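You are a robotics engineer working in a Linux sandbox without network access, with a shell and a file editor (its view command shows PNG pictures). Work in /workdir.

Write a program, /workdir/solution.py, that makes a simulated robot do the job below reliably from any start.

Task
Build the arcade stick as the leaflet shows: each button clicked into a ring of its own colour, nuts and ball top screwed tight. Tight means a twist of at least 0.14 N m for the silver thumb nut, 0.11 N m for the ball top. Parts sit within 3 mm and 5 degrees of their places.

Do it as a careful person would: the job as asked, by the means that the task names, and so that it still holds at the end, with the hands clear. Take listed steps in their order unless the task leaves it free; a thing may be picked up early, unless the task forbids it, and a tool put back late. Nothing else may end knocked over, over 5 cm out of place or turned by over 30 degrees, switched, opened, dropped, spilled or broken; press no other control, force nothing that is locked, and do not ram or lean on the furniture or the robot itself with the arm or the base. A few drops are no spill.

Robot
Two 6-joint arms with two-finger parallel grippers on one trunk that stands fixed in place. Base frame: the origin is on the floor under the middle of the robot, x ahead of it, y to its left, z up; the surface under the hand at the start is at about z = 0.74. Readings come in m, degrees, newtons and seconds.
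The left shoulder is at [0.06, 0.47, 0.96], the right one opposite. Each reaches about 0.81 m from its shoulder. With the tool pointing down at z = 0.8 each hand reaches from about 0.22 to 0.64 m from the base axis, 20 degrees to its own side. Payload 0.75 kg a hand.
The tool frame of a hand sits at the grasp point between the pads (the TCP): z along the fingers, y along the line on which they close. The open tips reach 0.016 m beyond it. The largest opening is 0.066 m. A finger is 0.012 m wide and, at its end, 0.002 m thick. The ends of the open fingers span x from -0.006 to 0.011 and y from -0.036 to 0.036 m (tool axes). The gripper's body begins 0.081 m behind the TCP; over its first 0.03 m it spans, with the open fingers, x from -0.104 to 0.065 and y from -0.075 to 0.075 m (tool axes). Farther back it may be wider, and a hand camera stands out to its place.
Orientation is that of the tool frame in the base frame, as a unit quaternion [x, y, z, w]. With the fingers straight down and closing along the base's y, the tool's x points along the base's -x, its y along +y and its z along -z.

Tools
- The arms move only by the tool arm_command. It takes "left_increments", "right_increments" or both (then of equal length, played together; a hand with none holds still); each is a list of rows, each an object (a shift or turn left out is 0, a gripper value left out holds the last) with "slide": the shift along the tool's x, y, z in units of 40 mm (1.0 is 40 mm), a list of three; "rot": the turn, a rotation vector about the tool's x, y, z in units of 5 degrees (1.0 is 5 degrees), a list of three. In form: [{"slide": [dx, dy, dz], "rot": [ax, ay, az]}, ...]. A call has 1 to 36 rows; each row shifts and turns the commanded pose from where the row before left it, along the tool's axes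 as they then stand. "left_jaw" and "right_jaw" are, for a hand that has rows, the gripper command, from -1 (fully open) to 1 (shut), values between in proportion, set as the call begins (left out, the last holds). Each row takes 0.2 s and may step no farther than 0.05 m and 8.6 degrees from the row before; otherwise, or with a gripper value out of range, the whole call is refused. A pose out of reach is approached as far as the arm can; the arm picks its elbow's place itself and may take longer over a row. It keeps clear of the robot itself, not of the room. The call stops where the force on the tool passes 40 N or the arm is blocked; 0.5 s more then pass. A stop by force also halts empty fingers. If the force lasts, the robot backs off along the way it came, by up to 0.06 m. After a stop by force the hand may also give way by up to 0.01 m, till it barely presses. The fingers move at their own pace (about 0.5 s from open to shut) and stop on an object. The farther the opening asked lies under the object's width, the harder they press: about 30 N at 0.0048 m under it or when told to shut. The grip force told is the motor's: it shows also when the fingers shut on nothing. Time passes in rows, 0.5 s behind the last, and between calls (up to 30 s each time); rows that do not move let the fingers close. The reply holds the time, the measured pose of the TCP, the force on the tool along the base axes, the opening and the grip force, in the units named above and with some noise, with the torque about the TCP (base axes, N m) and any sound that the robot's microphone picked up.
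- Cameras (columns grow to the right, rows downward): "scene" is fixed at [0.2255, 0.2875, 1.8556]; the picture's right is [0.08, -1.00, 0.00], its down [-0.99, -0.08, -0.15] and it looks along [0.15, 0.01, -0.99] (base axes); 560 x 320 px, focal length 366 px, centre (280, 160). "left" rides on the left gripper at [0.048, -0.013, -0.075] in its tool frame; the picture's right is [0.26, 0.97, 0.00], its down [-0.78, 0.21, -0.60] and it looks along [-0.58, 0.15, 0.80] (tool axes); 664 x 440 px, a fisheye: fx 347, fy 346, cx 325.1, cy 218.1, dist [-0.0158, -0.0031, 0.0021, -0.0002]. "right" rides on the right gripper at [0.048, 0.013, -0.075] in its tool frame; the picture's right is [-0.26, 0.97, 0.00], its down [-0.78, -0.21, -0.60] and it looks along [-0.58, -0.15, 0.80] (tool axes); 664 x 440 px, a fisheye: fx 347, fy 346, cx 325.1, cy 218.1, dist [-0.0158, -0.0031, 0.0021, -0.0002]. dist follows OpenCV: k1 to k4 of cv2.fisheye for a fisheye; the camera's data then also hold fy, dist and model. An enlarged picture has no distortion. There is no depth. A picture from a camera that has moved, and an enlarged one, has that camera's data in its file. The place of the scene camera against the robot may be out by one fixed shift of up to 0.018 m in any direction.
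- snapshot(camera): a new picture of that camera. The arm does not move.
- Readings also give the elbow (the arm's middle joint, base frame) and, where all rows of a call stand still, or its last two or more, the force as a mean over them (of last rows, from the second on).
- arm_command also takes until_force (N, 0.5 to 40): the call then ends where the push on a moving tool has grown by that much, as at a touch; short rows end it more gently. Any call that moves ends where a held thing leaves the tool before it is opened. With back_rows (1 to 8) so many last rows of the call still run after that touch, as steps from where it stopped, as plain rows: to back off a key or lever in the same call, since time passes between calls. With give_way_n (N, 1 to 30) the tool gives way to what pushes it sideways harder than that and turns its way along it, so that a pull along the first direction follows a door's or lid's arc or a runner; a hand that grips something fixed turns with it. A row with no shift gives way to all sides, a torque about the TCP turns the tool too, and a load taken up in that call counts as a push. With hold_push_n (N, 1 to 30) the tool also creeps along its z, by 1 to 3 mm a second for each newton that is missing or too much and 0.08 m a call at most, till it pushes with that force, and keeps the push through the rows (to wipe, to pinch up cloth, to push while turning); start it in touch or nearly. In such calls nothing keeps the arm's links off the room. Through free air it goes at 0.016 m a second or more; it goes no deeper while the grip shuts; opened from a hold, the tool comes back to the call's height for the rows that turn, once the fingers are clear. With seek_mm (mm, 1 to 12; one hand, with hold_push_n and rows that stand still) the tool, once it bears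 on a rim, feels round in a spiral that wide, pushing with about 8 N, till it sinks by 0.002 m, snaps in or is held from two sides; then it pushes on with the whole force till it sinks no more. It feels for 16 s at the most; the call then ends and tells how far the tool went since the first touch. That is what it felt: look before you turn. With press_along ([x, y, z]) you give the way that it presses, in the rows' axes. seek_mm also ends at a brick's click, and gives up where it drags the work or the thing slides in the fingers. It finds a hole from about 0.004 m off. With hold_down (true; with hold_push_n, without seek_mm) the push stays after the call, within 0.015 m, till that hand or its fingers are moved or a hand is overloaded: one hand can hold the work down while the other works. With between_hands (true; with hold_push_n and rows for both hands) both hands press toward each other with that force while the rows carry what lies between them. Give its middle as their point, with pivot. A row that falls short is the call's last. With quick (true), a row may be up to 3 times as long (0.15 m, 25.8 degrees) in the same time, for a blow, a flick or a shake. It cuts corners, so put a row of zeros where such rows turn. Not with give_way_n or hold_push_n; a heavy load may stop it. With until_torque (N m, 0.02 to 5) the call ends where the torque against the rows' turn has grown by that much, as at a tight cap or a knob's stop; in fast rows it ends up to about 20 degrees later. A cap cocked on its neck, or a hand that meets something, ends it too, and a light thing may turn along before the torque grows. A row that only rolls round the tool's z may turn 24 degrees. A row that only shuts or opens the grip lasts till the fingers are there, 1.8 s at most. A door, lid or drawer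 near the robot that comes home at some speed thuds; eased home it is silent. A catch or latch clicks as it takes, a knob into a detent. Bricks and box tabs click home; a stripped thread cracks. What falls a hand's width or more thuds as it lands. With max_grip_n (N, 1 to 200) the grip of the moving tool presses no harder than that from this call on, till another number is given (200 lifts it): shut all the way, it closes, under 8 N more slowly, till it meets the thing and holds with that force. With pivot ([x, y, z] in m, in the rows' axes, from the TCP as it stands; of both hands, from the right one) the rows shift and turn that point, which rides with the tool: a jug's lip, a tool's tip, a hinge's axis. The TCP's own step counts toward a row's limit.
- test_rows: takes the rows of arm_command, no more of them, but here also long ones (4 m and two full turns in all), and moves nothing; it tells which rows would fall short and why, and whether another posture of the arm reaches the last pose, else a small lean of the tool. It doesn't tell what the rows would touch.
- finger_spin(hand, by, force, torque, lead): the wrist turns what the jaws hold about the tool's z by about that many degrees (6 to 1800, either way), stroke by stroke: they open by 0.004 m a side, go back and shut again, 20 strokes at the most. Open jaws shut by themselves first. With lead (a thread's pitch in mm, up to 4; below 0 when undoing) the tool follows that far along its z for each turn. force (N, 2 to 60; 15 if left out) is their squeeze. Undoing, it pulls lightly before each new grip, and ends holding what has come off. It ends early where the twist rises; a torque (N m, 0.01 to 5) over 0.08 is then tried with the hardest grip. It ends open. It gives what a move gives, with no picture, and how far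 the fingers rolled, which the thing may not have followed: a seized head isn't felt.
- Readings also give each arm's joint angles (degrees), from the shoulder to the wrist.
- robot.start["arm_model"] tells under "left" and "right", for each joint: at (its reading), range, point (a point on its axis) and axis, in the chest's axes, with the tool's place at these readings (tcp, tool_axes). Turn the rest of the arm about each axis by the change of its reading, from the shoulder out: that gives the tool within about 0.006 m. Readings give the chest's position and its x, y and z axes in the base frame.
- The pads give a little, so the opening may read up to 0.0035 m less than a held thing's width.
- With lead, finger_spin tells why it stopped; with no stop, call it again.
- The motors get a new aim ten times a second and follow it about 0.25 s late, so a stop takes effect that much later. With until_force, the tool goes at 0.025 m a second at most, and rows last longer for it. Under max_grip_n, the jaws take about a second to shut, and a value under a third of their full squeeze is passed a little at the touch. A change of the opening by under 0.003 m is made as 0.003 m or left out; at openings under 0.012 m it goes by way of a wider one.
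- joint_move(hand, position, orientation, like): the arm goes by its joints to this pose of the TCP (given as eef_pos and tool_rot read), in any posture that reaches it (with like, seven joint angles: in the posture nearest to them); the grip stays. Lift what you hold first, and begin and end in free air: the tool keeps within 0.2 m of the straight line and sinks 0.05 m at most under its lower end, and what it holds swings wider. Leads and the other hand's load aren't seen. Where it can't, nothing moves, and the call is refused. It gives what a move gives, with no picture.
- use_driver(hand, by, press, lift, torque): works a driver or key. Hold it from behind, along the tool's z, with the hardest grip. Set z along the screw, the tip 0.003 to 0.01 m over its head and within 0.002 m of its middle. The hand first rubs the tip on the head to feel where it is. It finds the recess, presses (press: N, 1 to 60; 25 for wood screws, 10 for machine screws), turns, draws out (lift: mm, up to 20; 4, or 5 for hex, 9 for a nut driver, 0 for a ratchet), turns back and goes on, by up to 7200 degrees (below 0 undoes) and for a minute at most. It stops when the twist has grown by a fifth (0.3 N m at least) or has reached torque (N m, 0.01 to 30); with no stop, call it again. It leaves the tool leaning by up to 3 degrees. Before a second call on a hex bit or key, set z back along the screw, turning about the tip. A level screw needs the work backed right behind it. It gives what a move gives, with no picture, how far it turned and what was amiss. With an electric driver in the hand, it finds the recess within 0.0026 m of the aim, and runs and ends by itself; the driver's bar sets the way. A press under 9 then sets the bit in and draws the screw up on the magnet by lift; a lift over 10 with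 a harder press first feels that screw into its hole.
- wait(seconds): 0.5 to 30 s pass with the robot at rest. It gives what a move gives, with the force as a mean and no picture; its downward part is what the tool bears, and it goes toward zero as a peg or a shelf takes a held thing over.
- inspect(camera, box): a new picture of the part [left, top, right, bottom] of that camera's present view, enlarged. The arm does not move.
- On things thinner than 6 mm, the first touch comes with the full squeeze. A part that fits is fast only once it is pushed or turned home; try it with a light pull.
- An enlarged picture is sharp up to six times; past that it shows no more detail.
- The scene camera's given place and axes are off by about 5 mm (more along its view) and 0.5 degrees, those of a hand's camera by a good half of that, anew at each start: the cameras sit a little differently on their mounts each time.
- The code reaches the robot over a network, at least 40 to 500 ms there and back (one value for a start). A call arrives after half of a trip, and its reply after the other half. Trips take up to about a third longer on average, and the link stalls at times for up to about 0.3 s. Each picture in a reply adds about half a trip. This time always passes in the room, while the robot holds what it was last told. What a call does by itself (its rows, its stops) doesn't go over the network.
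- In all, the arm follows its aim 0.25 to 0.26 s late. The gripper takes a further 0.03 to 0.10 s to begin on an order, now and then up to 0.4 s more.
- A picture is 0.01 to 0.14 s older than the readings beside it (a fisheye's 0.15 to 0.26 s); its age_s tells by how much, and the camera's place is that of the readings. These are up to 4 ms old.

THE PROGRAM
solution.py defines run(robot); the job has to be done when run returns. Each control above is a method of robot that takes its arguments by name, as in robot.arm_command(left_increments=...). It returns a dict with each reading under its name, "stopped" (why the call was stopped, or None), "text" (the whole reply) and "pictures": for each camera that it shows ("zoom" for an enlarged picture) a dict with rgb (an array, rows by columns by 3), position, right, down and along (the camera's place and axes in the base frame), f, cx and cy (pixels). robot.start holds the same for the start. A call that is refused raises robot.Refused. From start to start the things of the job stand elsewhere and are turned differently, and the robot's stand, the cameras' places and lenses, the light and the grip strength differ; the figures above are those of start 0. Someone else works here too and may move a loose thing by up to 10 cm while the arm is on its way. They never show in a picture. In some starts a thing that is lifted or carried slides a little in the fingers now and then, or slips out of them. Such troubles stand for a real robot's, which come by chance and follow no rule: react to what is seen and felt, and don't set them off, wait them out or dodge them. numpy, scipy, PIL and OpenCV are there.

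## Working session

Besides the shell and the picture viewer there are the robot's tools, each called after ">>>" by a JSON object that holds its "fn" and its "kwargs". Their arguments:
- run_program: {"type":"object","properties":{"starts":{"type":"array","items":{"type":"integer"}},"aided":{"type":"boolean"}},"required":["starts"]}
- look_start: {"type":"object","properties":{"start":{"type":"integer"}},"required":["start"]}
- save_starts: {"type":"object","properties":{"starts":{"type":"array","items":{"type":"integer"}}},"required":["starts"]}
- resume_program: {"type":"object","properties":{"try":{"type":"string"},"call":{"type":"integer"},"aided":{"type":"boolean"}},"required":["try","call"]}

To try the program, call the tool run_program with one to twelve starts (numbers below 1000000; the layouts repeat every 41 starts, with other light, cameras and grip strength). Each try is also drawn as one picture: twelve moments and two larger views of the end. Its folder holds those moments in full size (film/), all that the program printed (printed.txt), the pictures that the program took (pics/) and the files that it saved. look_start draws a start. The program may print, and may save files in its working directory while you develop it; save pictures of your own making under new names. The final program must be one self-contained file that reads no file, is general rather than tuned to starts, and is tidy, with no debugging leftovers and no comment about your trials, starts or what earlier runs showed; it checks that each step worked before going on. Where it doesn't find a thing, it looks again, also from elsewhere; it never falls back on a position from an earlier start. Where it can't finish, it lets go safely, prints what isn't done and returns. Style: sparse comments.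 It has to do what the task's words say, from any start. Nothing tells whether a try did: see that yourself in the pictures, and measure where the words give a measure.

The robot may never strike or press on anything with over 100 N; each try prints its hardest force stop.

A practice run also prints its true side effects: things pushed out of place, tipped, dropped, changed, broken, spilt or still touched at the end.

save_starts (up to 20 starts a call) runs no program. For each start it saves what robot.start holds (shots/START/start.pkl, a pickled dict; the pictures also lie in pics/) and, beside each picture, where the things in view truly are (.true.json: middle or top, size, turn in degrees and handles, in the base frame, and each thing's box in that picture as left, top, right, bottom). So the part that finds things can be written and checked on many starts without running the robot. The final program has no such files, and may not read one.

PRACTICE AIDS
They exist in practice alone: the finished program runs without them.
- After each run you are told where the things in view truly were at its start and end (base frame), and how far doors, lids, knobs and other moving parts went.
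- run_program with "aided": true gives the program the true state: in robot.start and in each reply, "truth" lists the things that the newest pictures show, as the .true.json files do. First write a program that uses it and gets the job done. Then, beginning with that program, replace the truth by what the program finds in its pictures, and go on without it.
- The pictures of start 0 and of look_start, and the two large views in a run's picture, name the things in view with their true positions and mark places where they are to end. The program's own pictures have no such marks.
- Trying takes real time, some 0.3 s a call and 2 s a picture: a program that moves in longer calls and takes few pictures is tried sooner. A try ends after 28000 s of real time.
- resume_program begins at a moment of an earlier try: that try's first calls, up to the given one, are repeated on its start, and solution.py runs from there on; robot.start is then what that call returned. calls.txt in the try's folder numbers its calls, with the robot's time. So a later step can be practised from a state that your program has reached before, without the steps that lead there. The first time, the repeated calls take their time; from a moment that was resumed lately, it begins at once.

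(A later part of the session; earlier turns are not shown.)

```bash
cd /workdir; ls; wc -l src/*; cat dev/build.sh; cat dev/t_full.py; cat dev/logged.py
```

```text
__pycache__
dev
pics
runs
shots
solution.py
src
start0
   130 src/a_geom.py
   356 src/b_view.py
   174 src/c_models.py
   190 src/d_kin.py
   230 src/e_arm.py
   241 src/f_bench.py
   210 src/g_find.py
   274 src/h_handle.py
   251 src/i_build.py
    12 src/z_main.py
  2068 total
#!/bin/bash
# build.sh [test file]: concatenates src (and a dev test) into solution.py
cd /workdir; cat src/[a-y]_*.py > solution.py
if [ -n "$1" ]; then cat dev/logged.py "$1" >> solution.py; else cat src/z_*.py >> solution.py; fi
python3 -m py_compile solution.py && wc -l solution.py
_fill=Builder.fill
def fill(s,place):
    checkpoint(s); trace('=====',place); _fill(s,place)
Builder.fill=fill
_recover=Builder.recover
def recover(s):
    trace('TROUBLE',traceback.format_exc().strip().split('\n')[-1]); LOG.troubles.append(traceback.format_exc().strip().split(': ')[-1]); _recover(s)
Builder.recover=recover
def finish(b,go):
    LOG.troubles=[]
    try: go()
    except Trouble as e: trace('GIVE UP',e)
    finally:
        checkpoint(b); b.withdraw(); LOG.snapshot(camera='scene'); LOG.say('done %d/19'%sum(p.done for p in b.places),LOG.troubles[:6])
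def test(robot):
    b=Builder(robot); finish(b,b.build)


import pickle, time, traceback
np.set_printoptions(precision=4, suppress=True, linewidth=170)
_U=np.array([1e3,1e3,1e3,57.296,57.296,57.296])
def trace(*a):
    """dev only: logs a line; a Fit is shown against the pose after it, and drawn if a view and a shape follow"""
    out=[]; a=list(a)
    while a:
        x=a.pop(0)
        if isinstance(x,Fit):
            T0=a.pop(0); out.append('%.2f/%d %s'%(x.score,x.count,(gap(x.T,T0)*_U).round(1)))
            if a and isinstance(a[0],View):
                v,sh=a.pop(0),a.pop(0); out.append('pic%d'%LOG.pics)
                LOG.fits.append(dict(tag=out[0],call=LOG.pics,T=x.T,T0=T0,cam=v.T,score=x.score,uv=visible_edges(v,sh,x.T)[1].astype('f4'),posture=v.posture,what=str(out[1]),**({'tool':v.blockers[0][1]} if v.blockers else {})))
        elif isinstance(x,np.ndarray) and x.shape==(6,): out.append(str((x*_U).round(1)))
        elif isinstance(x,float): out.append('%.4g'%x)
        elif x!='' if isinstance(x,str) else True: out.append(str(x))
    print('%4d %4.0fs'%(len(LOG.log),LOG.time),*out)
class Logged:
    def __init__(s,robot):
        s.robot=robot; s.start=robot.start; s.Refused=robot.Refused; s.log=[]; s.extra={}; s.fits=[]; s.time=0; s.pics=0; s.first=0; s.truth=robot.start.get('truth')
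    def __getattr__(s,name):
        def call(**k):
            r=getattr(s.robot,name)(**k)
            s.log.append((name,k,{a:b for a,b in r.items() if a not in('pictures',)},{c:{a:b for a,b in p.items() if a!='rgb'} for c,p in r.get('pictures',{}).items()}))
            s.text=r['text']; s.time=r.get('time',s.time); s.truth=r.get('truth',s.truth)
            if r.get('pictures'): s.pics=len(s.log)
            odd={a:b for a,b in r.items() if b and not a.startswith(('left_','right_','chest','left joints','right joints')) and a not in('pictures','text','time','truth','arm_model')}
            if odd: trace('   >',name,odd)
            return r
        return call
    def save(s):
        pickle.dump(s.log,open('log.pkl','wb')); pickle.dump(s.extra,open('extra.pkl','wb')); pickle.dump(s.start,open('start.pkl','wb')); pickle.dump(s.fits,open('fits.pkl','wb'))
class _P(pickle.Pickler):
    def persistent_id(s,o):
        if o is LOG: return 'LOG'
        if isinstance(o,(type,Kind,Shape)) : return next((k for k,v in globals().items() if v is o),None)
class _Q(pickle.Unpickler):
    def persistent_load(s,k): return globals()[k]
def checkpoint(*state):
    _P(open('state%d.pkl'%(len(LOG.log)+LOG.first),'wb')).dump(state); trace('checkpoint',len(LOG.log)+LOG.first)
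def restore(run,call):
    LOG.first=call; return _Q(open('/workdir/runs/%s/state%d.pkl'%(run,call),'rb')).load()
def run(robot):
    import sys
    r=Logged(robot); t=time.time(); out=sys.stdout; sys.stdout=open('log.txt','w',buffering=1); r.say=lambda *a:print(*a,file=out)
    globals()['LOG']=r
    try: test(r)
    except Exception: print(traceback.format_exc()); r.say(traceback.format_exc()[-300:])
    finally: sys.stdout=out; r.save(); print('real %.0f s, sim %.0f s'%(time.time()-t,r.time))
KINDS={'steel weight':WEIGHT,'encoder board':BOARD,'lever unit':LEVER,'button panel':PANEL,'dust washer':WASHER,'shaft sleeve':SLEEVE,'silver thumb nut':NUT,'arcade button':BUTTON,'ball top':BALL}
def true_parts(truth,shift=np.zeros(3)):
    out=[]
    for t in truth:
        k=next((v for n,v in KINDS.items() if n in t['name']),None)
        if k is None: continue
        yaw=(t['yaw']+90*(k is PANEL))*DEG
        p=Part(k,frame(np.array(t['centre'])-k.height/2*UP+shift,rot_z(0 if k.round else yaw)),t['name'].split()[0] if k is BUTTON else None); p.tilt=t['tilt']; out.append(p)
    return out
```

```bash
cd /workdir; cat src/h_handle.py
```

```text
# ---------------------------------------------------------------- taking and setting down

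class Handler(Finder):
    """Takes parts up, hands them on over the mat where one arm cannot do the whole way, and seats them."""

    def __init__(self, robot):
        super().__init__(robot)
        self.shunned = np.zeros(3)

    def easiest(self, arm, kind, pose, tool, width, terrains, rise=0.0):
        """Of the turns in which a part looks alike, the one that suits a tool's frame best: cost, pose and opening."""
        poses = kind.alike(pose)
        tools = poses @ tool
        above = tools + frame(rise * UP) - np.eye(4)
        spare = np.min([arm.spare_reach(T) for T in (tools, above, backed(tools, 0.02))], 0)
        outward = unit((pose[:3, 3] - arm.chain.shoulder) * [1, 1, 0])
        lean, roll = np.arccos(np.clip([-tools[:, 2, 2], -tools[:, :3, 0] @ outward], -1, 1))
        costs = lean / (12 * DEG) + np.maximum(0.03 - spare, 0) / 0.012 + (roll / (130 * DEG)) ** 4
        costs += (tools[:, :3, 1] @ self.shunned) ** 2 * (not rise)
        costs[(spare < 0.005) | (lean > 60 * DEG)] = np.inf
        best = np.inf, None, None
        for k in np.argsort(costs):
            for penalty, (play, terrain) in enumerate(itertools.product((0.006, 0.0035), terrains)):
                if costs[k] + penalty >= best[0]:
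                    break
                opening = min(width + 2 * play, arm.OPEN)
                body = hand_points(opening)
                if all(terrain.clearance(apply(T, body)) > 0 for T in (tools[k], backed(tools[k], 0.025))):
                    q = arm.geometry.joints(tools[k], spare=0.005)
                    if q is not None and abs(q[3]) < 75 * DEG and abs(q[5]) < 165 * DEG:
                        cost = costs[k] + penalty + (4 if rise else 1) * max(arm.strain(q, kind.mass), 0)
                        best = min(best, (cost, poses[k], opening), key=lambda option: option[0])
                    break
        return best

    def terrains(self, part):
        """The things round a part with a wide and with a narrow margin."""
        lowest = apply(part.T, part.kind.corners)[:, 2].min()
        ground = min(self.ground, lowest, self.level_at(part.middle)) - 0.001
        return [self.terrain(margin, part, ground) for margin in (0.006, 0.002)]

    def costs(self, kind, choices, pose, terrains, rise=0.0, landing=False):
        """What each choice of an arm and a grasp would cost for a part in a pose."""
        costs = np.full(len(choices), np.inf)
        for k, (arm, grasp) in enumerate(choices):
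            if not rise or grasp in kind.grasps:
                tool = grasp.tip @ grasp.T if landing and tilt_of(pose) < 45 * DEG else grasp.T
                costs[k] = self.easiest(arm, kind, pose, tool, grasp.width, terrains, rise)[0] + grasp.drawback
        return costs

    def resting_places(self, part):
        """Free and even spots, for the part standing and, if it has fallen over, also lying."""
        kind, terrain, places = part.kind, self.terrain(0.02, part, self.ground - self.MAT), []
        spots = apply(self.site, grid(np.arange(-0.165, 0.2, 0.033), np.arange(-0.42, 0.43, 0.035), [0]))
        spots[:, 2] = self.levels[Terrain.index(spots)]
        standing = [rot_z(turn * DEG) for turn in range(0, 180, 180 if kind.round else 45)]
        lying = [rot_z(turn * DEG) @ rot_y(90 * DEG) for turn in range(0, 360, 45) if tilt_of(part.T) > 45 * DEG]
        for turns in (standing, lying):
            free = []
            for spot, R in itertools.product(spots[np.isfinite(spots[:, 2])], turns):
                T = kind.resting(spot, R)
                body = apply(T, kind.points)
                levels = self.levels[Terrain.index(body + 0.008 * unit((body - spot) * [1, 1, 0]))]
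                if np.mean(np.abs(levels - spot[2]) < 0.002) > 0.95 and terrain.clearance(body) > -0.003:
                    free.append(T)
            for y, count in ((0, 24), (0.4, 12), (-0.4, 12)):
                free.sort(key=lambda T: norm(T[:2, 3] - [0.3, y]))
                places, free = places + free[:count], free[count:]
        return places

    def next_move(self, part, goal, rise, fussy):
        """The arm, its grasp and the place for the first move on the easiest route to the goal."""
        kind, terrains, relay = part.kind, self.terrains(part), 3.0
        for offered in (kind.grasps, kind.grasps + kind.makeshift):
            choices = list(itertools.product(self.arms, offered))
            start = self.costs(kind, choices, part.T, terrains)
            if start.min() < (3 if kind.round else 8) and tilt_of(part.T) < 25 * DEG:
                break
        end = fussy * self.costs(kind, choices, goal, terrains, rise)
        fallen = tilt_of(part.T) > 45 * DEG
        useful = np.isfinite(start) | np.isfinite(end) | fallen
        choices, start, end = list(itertools.compress(choices, useful)), start[useful], end[useful]
        places, arrive, rest = [goal], [end], np.zeros(1)
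        if len(choices) and not (start + end).min() < start.min() + end.min() + relay:
            places += self.resting_places(part)
            arrive += [self.costs(kind, choices, place, terrains, landing=True) for place in places[1:]]
            leave = [end] + [self.costs(kind, choices, place, terrains) for place in places[1:]] if fallen else arrive
            moves = (np.array(leave)[:, None] + arrive).min(-1) + relay
            rest = np.r_[0, np.full(len(places) - 1, np.inf)]
            for _ in range(3):
                rest = np.minimum(rest, (moves + rest).min(1))
        total = start + np.array(arrive) + rest[:, None]
        if not np.isfinite(total).any():
            raise Trouble(f"the {kind.name} cannot be brought to its place")
        place, choice = np.unravel_index(total.argmin(), total.shape)
        trace('route', kind.name, choices[choice][0].hand, (rotvec(choices[choice][1].T[:3, :3] @ DOWN) / DEG).round(), part.T[:3, 3].round(3), places[place][:3, 3].round(3), 'relay %d' % len(places) * bool(place), total.min())
        return *choices[choice], places[place]

    def take(self, arm, part, grasp):
        """Picks a part up; False if a closer look shows that the grasp does not suit."""
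        kind = part.kind
        for attempt in range(4):
            _, pose, opening = self.easiest(arm, kind, part.T, grasp.T, grasp.width, self.terrains(part))
            if pose is None:
                return False
            tool = pose @ grasp.T
            top = part.middle[2] if kind is LEVER and attempt else apply(part.T, kind.corners)[:, 2].max()
            hover = arm.within_reach(backed(tool, (top + 0.034 - tool[2, 3]) / -tool[2, 2]))
            miss = gap(hover, arm.T)
            if attempt and norm(miss[:3]) < 0.012 and norm(miss[3:]) < 20 * DEG:
                break
            self.travel(arm, hover, arm.OPEN)
            self.confirm(arm, part)
        arm.go(hover, opening=opening)
        pads = frame(grasp.pad)
        arm.settle(backed(tool, 0.008) @ pads, pads, 0.0015, 0.003)
        arm.settle(tool @ pads, pads, 0.001, 0.0015)
        trace('grasp', gap(arm.T, tool), 'opening', opening, 'lift', arm.lift)
        if arm.T[2, 3] > tool[2, 3] + 0.0035 and kind.round:
            raise Trouble(f"something is in the fingers' way at the {kind.name}")
        arm.set_fingers(0.0)
        trace('width', arm.width)
        if not -0.005 < arm.width - grasp.width < 0.002 + 0.003 * grasp.slanted:
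            self.let_go(arm, opening)
            raise Trouble(f"the fingers missed the {kind.name}")
        arm.held, arm.grasp, arm.grip = part, grasp, inv(arm.T) @ pose
        arm.grip[1, 3] -= apply(arm.grip, grasp.touch)[1]
        self.hoist(arm)
        self.check_grip(arm, arm.picture())
        return True

    def hoist(self, arm):
        """Lifts the held part clear. Where the shoulder stalls under it, the elbow lifts and the wrist curls it in."""
        if arm.strain(arm.q, arm.load) < 0.3:
            return arm.go(arm.within_reach(lifted(arm.T, 0.022)), stride=0.006)
        body, before = arm.body(), arm.q
        arm.glide(before + (BEND - ELBOW) * min(before[2] - 20 * DEG, 16 * DEG) - SHOULDER * DEG, 6, push=0)
        for _ in range(16):
            q, points = arm.q, apply(arm.T, body)
            strain = arm.strain(q, arm.load)
            if strain < 0 or arm.empty:
                break
            stalled, before = q[1] > before[1] - 0.6 * DEG, q
            terrain = self.terrain(0.008, ground=min(points[:, 2].min() - 0.008, self.ground + 0.07))
            room = min(terrain.clearance(points), 0.008) - 0.001
            steps = [((ELBOW - BEND) * flex + BEND * curl) * DEG for flex in range(-4, 15, 2)
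                     for curl in ((0, 4, 8, 12) if stalled else (0, 4))]
            steps = [step for step in steps if (q + step)[4] < 123 * DEG and (q + step)[2] > 17 * DEG
                     and terrain.clearance(apply(arm.geometry.tool(q + step, arm.load), body)) > room]
            step = min(steps, key=lambda step: arm.strain(q + step, arm.load), default=0)
            arm.glide(np.where(SHOULDER, q - (2.5 if strain < 1.1 else 0.5) * DEG, arm.aim + step), 4, push=0)
            trace('hoist', (arm.q / DEG)[[1, 2, 4]].round(1), arm.strain(arm.q, arm.load), arm.T[2, 3])

    def check_grip(self, arm, view):
        """Measures how the part sits between the fingers."""
        part, R = arm.held, block_diag(arm.T[:3, :3], arm.T[:3, :3])
        if arm.empty:
            raise Trouble(f"the {part.kind.name} slipped out")
        del self.cover(arm, view, part).blockers[1:]
        doubt = R @ spread(0.002, 0.0005, 0.002, 1.5 * DEG, 4 * DEG, 1.5 * DEG) @ R.T
        fit = best_fit(view, part.kind.shape, [arm.T @ arm.grip], doubt, 0.003, 0.55)
        trace('grip', part.kind.name, '', fit, arm.T @ arm.grip, view, part.kind.shape)
        if fit.score > part.kind.passing and not arm.grasp.slanted:
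            arm.grip = inv(arm.T) @ fit.T

    def let_go(self, arm, opening):
        """Opens the fingers a little, draws back till there is room, and opens them wide."""
        if arm.held:
            arm.held.T = arm.T @ arm.grip
        arm.held = None
        arm.relax()
        arm.set_fingers(opening)
        terrain, clear = self.terrain(0.004), arm.within_reach(backed(arm.T, 0.025))
        while terrain.clearance(apply(clear, hand_points(arm.OPEN))) < 0.008 and clear[2, 3] < arm.T[2, 3] + 0.1:
            clear = arm.within_reach(lifted(clear, 0.01))
        arm.go(arm.within_reach(backed(arm.T, 0.025)), clear, stride=0.012)
        arm.set_fingers(arm.OPEN)

    def carry(self, arm, place, rise, tip=np.eye(4)):
        """Carries the held part to `rise` over a place; the place, turned to suit, and the opening for letting go."""
        part, terrains = arm.held, self.terrains(arm.held)
        for tool, allowance in itertools.product((inv(arm.grip), arm.grasp.T), (0, 0.002, 0.008)):
            raised = lifted(place, allowance)
            _, pose, opening = self.easiest(arm, part.kind, raised, tip @ tool, arm.grasp.width, terrains, rise)
            if pose is not None:
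                self.travel(arm, arm.within_reach(lifted(pose @ tip, rise) @ inv(arm.grip)))
                return lifted(pose, -allowance), opening
        raise Trouble(f"the {part.kind.name} sits badly in the hand")

    def set_down(self, arm, place):
        part, tip = arm.held, arm.grasp.tip if tilt_of(place) < 45 * DEG else np.eye(4)
        pose, opening = self.carry(arm, place, 0.018, tip)
        self.check_grip(arm, arm.picture())
        touching = lifted(pose @ tip, np.ptp([apply(T, part.kind.corners)[:, 2].min() for T in (pose, pose @ tip)]))
        arm.settle(lifted(touching, 0.004 + 0.008 * arm.grasp.slanted), arm.grip, 0.003, 0.003)
        arm.press(touching @ inv(arm.grip), 2)
        self.let_go(arm, opening)
        part.T = frame([*part.T[:2, 3], pose[2, 3]], pose[:3, :3])

    def put_away(self, arm):
        """Sets the held part down on a free spot, or else where it came from."""
        part, terrains = arm.held, self.terrains(arm.held)
        options = [(self.costs(part.kind, [(arm, arm.grasp)], place, terrains, landing=True)[0], place)
                   for place in self.resting_places(part)]
        self.set_down(arm, min(options + [(20, part.T)], key=lambda option: option[0])[1])

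    def fetch(self, part, goal, rise, fussy=1.0):
        """Takes a part into the hand that can bring it to its goal."""
        for _ in range(7):
            arm, grasp, place = self.next_move(part, goal, rise, fussy)
            if self.take(arm, part, grasp):
                if place is goal:
                    return arm
                self.set_down(arm, place)
        raise Trouble(f"the {part.kind.name} did not get near its place")

    def offer(self, arm, seat, entry, pose):
        """Lowers the part to just over its guide, steered by what the camera sees of both; where it has to go."""
        case, doubt = self.case.T, None
        turn = inv(case @ seat)[:3, :3] @ pose[:3, :3]
        for height in (0.014, 0.006, None):
            view = arm.picture()
            self.check_grip(arm, view)
            case, doubt = self.track_case(arm, view, case, doubt)
            pose = case @ seat @ frame(R=turn)
            if height and (arm.T @ arm.grip)[2, 3] > pose[2, 3] + entry + height + 0.003:
                arm.go(lifted(pose, entry + height) @ inv(arm.grip), stride=0.012)
        if not arm.settle(lifted(pose, entry + 0.006), arm.grip, 0.004, 0.0035, arm.held.kind.reach):
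            raise Trouble(f"the {arm.held.kind.name} could not be lined up")
        return pose

    def sink(self, arm, pose, level, free):
        """Lowers the part, down to a level by the shoulder alone, till it bears on something; its height then."""
        aim = None
        for _ in range(16):
            height = (arm.T @ arm.grip)[2, 3] - pose[2, 3]
            trace('   sink', gap(arm.T @ arm.grip, pose), arm.lift - free)
            if arm.empty:
                raise Trouble(f"the {arm.held.kind.name} slipped out")
            if arm.pressed is not None and arm.lift - free > 4.5 or arm.stopped or height < -0.004:
                break
            if aim is None and height > level - 0.0025:
                arm.dip(height - level + 0.0035)
            else:
                aim = (height if aim is None else aim) - np.clip(height + 0.002, 0.003, 0.006)
                arm.follow(arm.way([lifted(pose, aim) @ inv(arm.grip)], 0.004, q=arm.pressed), 0, 0)
        return height

    def insert(self, arm, pose, entry, catch, home):
        """Taps round the likeliest spots till the part goes into its guide and sinks to less than `home` over `pose`."""
        spots = grid(*[np.arange(-4.5, 4.6, 0.3) * MM] * 2)
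        apart, radius = np.linalg.norm(spots[:, None] - spots, axis=-1), np.linalg.norm(spots, axis=1)
        prior = np.exp(-0.5 * (radius / 0.0008) ** 2) + 0.03 * (radius < 0.003)
        belief, level, centre, free = prior, entry, np.zeros(2), arm.lift
        for _ in range(12):
            aim = centre + spots[np.argmax(1 / (1 + (apart / catch) ** 4) @ belief)]
            target = nudged(pose, np.r_[aim, 0, 0, 0, 0])
            landing = aim + arm.line_up(lifted(target, level), arm.grip, 0.45 * catch, arm.held.kind.reach)
            trace('tap', aim * 1e3, landing * 1e3)
            height = self.sink(arm, target, level, free)
            if height < home:
                return target
            if height < level - 0.004:
                belief, centre, catch = prior, aim, 0.0008
            else:
                belief = belief * (1 - 0.9 / (1 + (np.linalg.norm(centre + spots - landing, axis=1) / catch) ** 4))
            level = height + 0.0005
            for _ in range(4):
                height = (arm.T @ arm.grip)[2, 3] - pose[2, 3]
                if height < level + 0.0015:
                    arm.rise(level + 0.004 - height)
        raise Trouble(f"the {arm.held.kind.name} did not go in")
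```

```bash
cd /workdir; cat src/i_build.py src/z_main.py
```

```text
# ---------------------------------------------------------------- the job

class Place:
    """Where a part belongs in the case's axes (mm). It is brought to `short` above that; from there, `entry` is the
    height at which it meets its guide, `rise` the one to come in at, `catch` how far the guide may be missed, and
    `home` the height under which it has gone in. A part with a `torque` is screwed on, at first for `free` degrees
    in long strokes."""

    def __init__(self, kind, at, z, entry, rise, catch, home, short=0.0, yaw=0, torque=0.0, free=0):
        self.kind, self.torque, self.free, self.short = kind, torque, free * DEG, short * MM
        self.seat = frame(np.array([*at, z]) * MM, rot_z(yaw * DEG))
        self.stop = lifted(self.seat, self.short)
        self.entry, self.rise, self.catch, self.home = np.array([entry, rise, catch, home]) * MM
        self.colour, self.part, self.done, self.turned, self.twists, self.presses = None, None, False, 0.0, [], 0

    def __str__(self):
        x, y = self.seat[:2, 3] / MM
        return f"the {self.kind.name} at ({x:.0f}, {y:.0f}) mm in the case"


def leaflet():
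    """The places in the order of the leaflet's steps."""
    return [Place(BOARD, BOARD_SEAT, 7.7, 7.3, 55, 1.1, 3.5, yaw=90),
            Place(WEIGHT, WEIGHT_SEAT, FLOOR, 6, 58, 1.6, 2.8, yaw=90),
            Place(LEVER, SHAFT, FLOOR, 12, 58, 1.8, 5),
            Place(PANEL, (0, 0), RIM, 16, 58, 1.1, 5),
            *[Place(NUT, at, PANEL_TOP, 6, 20, 1.6, 3, short=6, torque=0.14, free=1400) for at in STUDS],
            *[Place(BUTTON, at, PANEL_TOP - 20.1, 12.1, 26, 2.5, 5, short=8) for at in RINGS],
            Place(WASHER, SHAFT, PANEL_TOP, 37, 50, 1.8, 16, short=6),
            Place(SLEEVE, SHAFT, PANEL_TOP + 3, 40, 54, 1.8, 4),
            Place(BALL, SHAFT, PANEL_TOP + 32, 5, 20, 1.6, 3, short=6, torque=0.11)]


class Builder(Handler):
    """Builds the parts in, one place after the other."""

    TIPS = frame([0.0036, 0, 0.016])

    def __init__(self, robot):
        super().__init__(robot)
        self.places, self.focus = leaflet(), None

    def build(self):
        self.find_case()
        for arm in self.arms:
            self.calibrate(arm)
        self.focus = apply(self.site, [0, 0.3, 0])
        self.survey(lambda: not self.missing(), self.focus, 0.3)
        for place in self.places:
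            self.fill(place)

    def fill(self, place):
        for attempt in range(8):
            self.shunned = 1.5 * (attempt > 0) * rot_z(1.2 * attempt)[0]
            try:
                if place.kind is BUTTON and not place.colour:
                    self.read_rings()
                if not place.part:
                    self.put_in(place)
                if place.kind is BUTTON:
                    self.click(place)
                elif place.torque:
                    self.screw(place)
                place.done = True
                return
            except (Trouble, self.robot.Refused) as trouble:
                print(f"{trouble}; trying again")
                self.recover()
        raise Trouble(f"too many tries for {place}")

    def recover(self):
        """Gets the hands free and clear, and finds out where the case stands now."""
        for arm in self.arms:
            with contextlib.suppress(Trouble):
                self.free_hand(arm)
        arm = self.arm_for(self.case.T[:3, 3])
        for distance, span in ((0.26, 0.015), (0.33, 0.06)):
            with contextlib.suppress(Trouble):
                if self.look_at(arm, self.case.T[:3, 3], distance):
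                    self.track_case(arm, arm.picture(self.case.T[:3, 3], 0.34), span=span)
                    return

    def free_hand(self, arm):
        if arm.parked:
            return
        self.focus = arm.T[:3, 3]
        if arm.held and arm.empty:
            self.parts.remove(arm.held)
            arm.held = None
        if not arm.held:
            return self.let_go(arm, min(arm.width + 0.008, arm.OPEN))
        arm.relax()
        if self.on_case(arm.T[:3, 3]):
            low = apply(arm.T, arm.body())[:, 2].min()
            arm.go(arm.within_reach(lifted(arm.T, max(self.ground + 0.105 - low, 0.002))), stride=0.008)
        else:
            self.hoist(arm)
        self.put_away(arm)

    def arm_for(self, point):
        return min(self.arms, key=lambda arm: lean_of(arm.stance(point)) + 2 * DEG * arm.parked)

    def read_rings(self):
        """Takes the colour of each ring from pictures of the panel."""
        middle = apply(self.case.T, np.array([0, -41, PANEL_TOP]) * MM)
        arm, places = self.arm_for(middle), [place for place in self.places if place.kind is BUTTON]
        for distance in (0.22, 0.28, 0.18):
            if all(place.colour for place in places) or not self.look_at(arm, middle, distance):
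                continue
            view = arm.picture(middle, 0.24)
            case, _ = self.track_case(arm, view)
            for place in places:
                points = apply(case, ring(36) * 0.0172 + [*place.seat[:2, 3], PANEL_TOP * MM])
                points = points[view.sees(points)]
                colour = len(points) > 12 and colour_name(arm.tints(view.sample(view.project(points))))
                place.colour = place.colour or (colour if colour in BUTTON.colours else None)
        trace('rings', [place.colour for place in places])
        if not all(place.colour for place in places):
            raise Trouble("the rings' colours could not be told")

    def choose(self, place):
        """The handiest loose part for a place; it is looked for if none is known."""
        def known():
            return self.loose(place.kind, place.colour)

        for distance in (0.27, 0.21):
            if not known() and self.on_case(self.focus):
                self.search_case(place.kind, self.focus)
            self.survey(known, self.focus, distance)
            self.focus = self.focus if known() else self.case.T[:3, 3]
        if not known():
            raise Trouble(f"no {place.kind.name} was found")
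        goal = apply(self.case.T, place.seat[:3, 3])
        return min(known(), key=lambda part: norm(part.middle - goal) + 0.1 * tilt_of(part.T))

    def put_in(self, place):
        part = self.choose(place)
        arm = self.fetch(part, self.case.T @ place.stop, place.rise, 3 if place.torque else 1)
        pose, opening = self.carry(arm, self.case.T @ place.stop, place.rise)
        pose = self.offer(arm, place.stop, place.entry, pose)
        pose = self.insert(arm, pose, place.entry, place.catch, place.home)
        seat = place.seat @ frame(R=rot_z(yaw_of(inv(self.case.T @ place.seat) @ pose)))
        if place.torque:
            place.turned, place.twists = 0.0, []
            self.stroke(arm, place, min(arm.roll + 2 * self.sweep(arm.T), 160 * DEG))
        self.let_go(arm, opening)
        self.examine(arm, part, seat, place.short if place.torque else 0.0)
        place.part = part

    def examine(self, arm, part, seat, proud):
        """Checks in a picture that a part lies on its seat, or stands as much proud of it as it may."""
        part.T = self.case.T @ lifted(seat, proud)
        case, _ = self.track_case(arm, arm.picture())
        expected = part.T = case @ lifted(seat, proud)
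        fit = self.measure(arm, part, 0.5 * DEG if part.kind.round else 3 * DEG, 0.004)
        miss = gap(fit.T, expected)
        if fit.score < part.kind.passing - 0.08:
            self.parts.remove(part)
            raise Trouble(f"the {part.kind.name} does not show in its place")
        if norm(miss[:2]) > 0.003 or miss[2] > (0.0045 if part.kind.round else 0.003) or norm(miss[3:]) * part.kind.reach > 0.003:
            part.T = fit.T
            raise Trouble(f"the {part.kind.name} is not on its seat")
        part.T, part.seat = self.case.T @ seat, seat

    def click(self, place):
        """Presses a button with the finger tips, harder and harder, till it snaps in."""
        top = apply(place.part.T, BUTTON.height * UP)
        arm = self.arm_for(top)
        R = arm.stance(top)
        goal = frame(top, R if arm.parked else swing(arm.T[:3, 2], R[:, 2]) @ arm.T[:3, :3])
        self.travel(arm, lifted(goal, 0.016) @ inv(self.TIPS), 0.012)
        arm.settle(lifted(goal, 0.005), self.TIPS, 0.0012, 0.003)
        arm.heard, free = "", arm.lift
        for push in range(16, 71, 5):
            arm.press(goal @ inv(self.TIPS), push)
            trace('  press', push, arm.lift, gap(arm.T @ self.TIPS, goal))
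            if "snap" in arm.heard or arm.stopped or arm.lift - free > 33:
                break
        seated = abs((arm.T @ self.TIPS)[2, 3] - top[2]) < 0.006
        place.presses += seated and (arm.stopped or arm.lift - free > 33) is not False
        arm.relax()
        arm.go(arm.within_reach(lifted(arm.T, 0.025)), stride=0.012)
        if "snap" not in arm.heard and place.presses < 3:
            raise Trouble("a button did not click in")

    @staticmethod
    def sweep(tool):
        """How far the hand may roll either way on a screw: less so when it leans."""
        return (160 if lean_of(tool) < 9.5 * DEG else 45) * DEG

    def screw(self, place):
        """Turns a part down its thread, stroke by stroke, till it is tight."""
        grasp = place.kind.grasps[0]
        arm = self.arm_for(apply(self.case.T @ place.stop, grasp.touch))
        pads, opening = frame(grasp.pad[2] * UP), grasp.width + 0.012
        for stroke in range(70):
            R = arm.stance(apply(self.case.T @ place.stop, grasp.touch))
            sweep = self.sweep(R)
            proud = place.short * np.clip(1 - place.turned / (2100 * DEG), 0, 1)
            height = grasp.touch[2] + proud + (0.0015 + 0.006 * np.sin(lean_of(R))) * (place.kind is NUT)
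            if stroke:
                arm.relax()
                arm.set_fingers(opening)
                arm.turn(-sweep - arm.roll)
            else:
                above = frame(apply(self.case.T @ place.seat, (height + 0.03) * UP), R @ rot_z(-sweep))
                self.travel(arm, above @ inv(pads), opening)
            case, _ = self.track_case(arm, arm.picture())
            arm.settle(frame(apply(case @ place.seat, height * UP), R @ rot_z(-sweep)), pads, 0.001, 0.0018)
            arm.set_fingers(0.0)
            if abs(arm.width - grasp.width + 0.001) > 0.004:
                raise Trouble(f"the fingers missed the {place.kind.name}")
            if self.stroke(arm, place, sweep):
                break
        else:
            raise Trouble(f"the {place.kind.name} does not get tight")
        self.let_go(arm, opening)
        self.examine(arm, place.part, place.part.seat, 0.0)

    def stroke(self, arm, place, end):
        """Rolls the hand on to `end`, in small steps where the part may get tight; True once it is."""
        pads, felt = frame(place.kind.grasps[0].pad[2] * UP), [0.0]
        start, width = (arm.T @ pads)[:2, 3], arm.width
        while arm.roll < end - 2 * DEG:
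            step = 4 * DEG if felt[-1] > 0.07 else max(place.free - place.turned, 16 * DEG)
            step, roll = min(step, end - arm.roll), arm.roll
            arm.turn(step, push=2, **({"until_torque": 0.15} if step > 20 * DEG else {}))
            place.turned += arm.roll - roll
            place.twists.append(arm.twist)
            felt.append(arm.twist - np.clip(np.median(place.twists), 0.02, 0.1))
            drift = norm((arm.T @ pads)[:2, 3] - start)
            trace('  turn %.0f twist %.3f lag %.2f drift %.1f z %.1f width %.1f lift %.1f' % (place.turned / DEG, arm.twist, arm.chain.side * (arm.aim[5] - arm.q[5]) / DEG, drift * 1e3, ((arm.T @ pads)[2, 3] - (self.case.T @ place.seat)[2, 3]) * 1e3, arm.width * 1e3, arm.lift))
            if np.mean(felt[-2:]) > place.torque + 0.04 or len(felt) > 5 and np.mean(felt[-5:]) > place.torque + 0.015:
                return True
            if arm.stopped:
                place.free = min(place.free, place.turned + 300 * DEG) * (felt[-1] < 0.07)
            if arm.stopped or arm.width < width - 0.0025 or drift > 0.004:
                break
        return False

    def withdraw(self):
        """Leaves the hands empty and away from the work."""
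        for arm in self.arms if self.case else ():
            with contextlib.suppress(Trouble, self.robot.Refused):
                if arm.held:
                    self.free_hand(arm)
            with contextlib.suppress(Trouble, self.robot.Refused):
                if not arm.parked:
                    self.travel(arm, None, None if arm.held else arm.OPEN)


def run(robot):
    builder = Builder(robot)
    try:
        builder.build()
    except (Trouble, robot.Refused) as trouble:
        print(f"Giving up: {trouble}.")
    finally:
        builder.withdraw()
    undone = [str(place) for place in builder.places if not place.done]
    print("Not done: " + "; ".join(undone) + "." if undone else "The arcade stick is built.")
```

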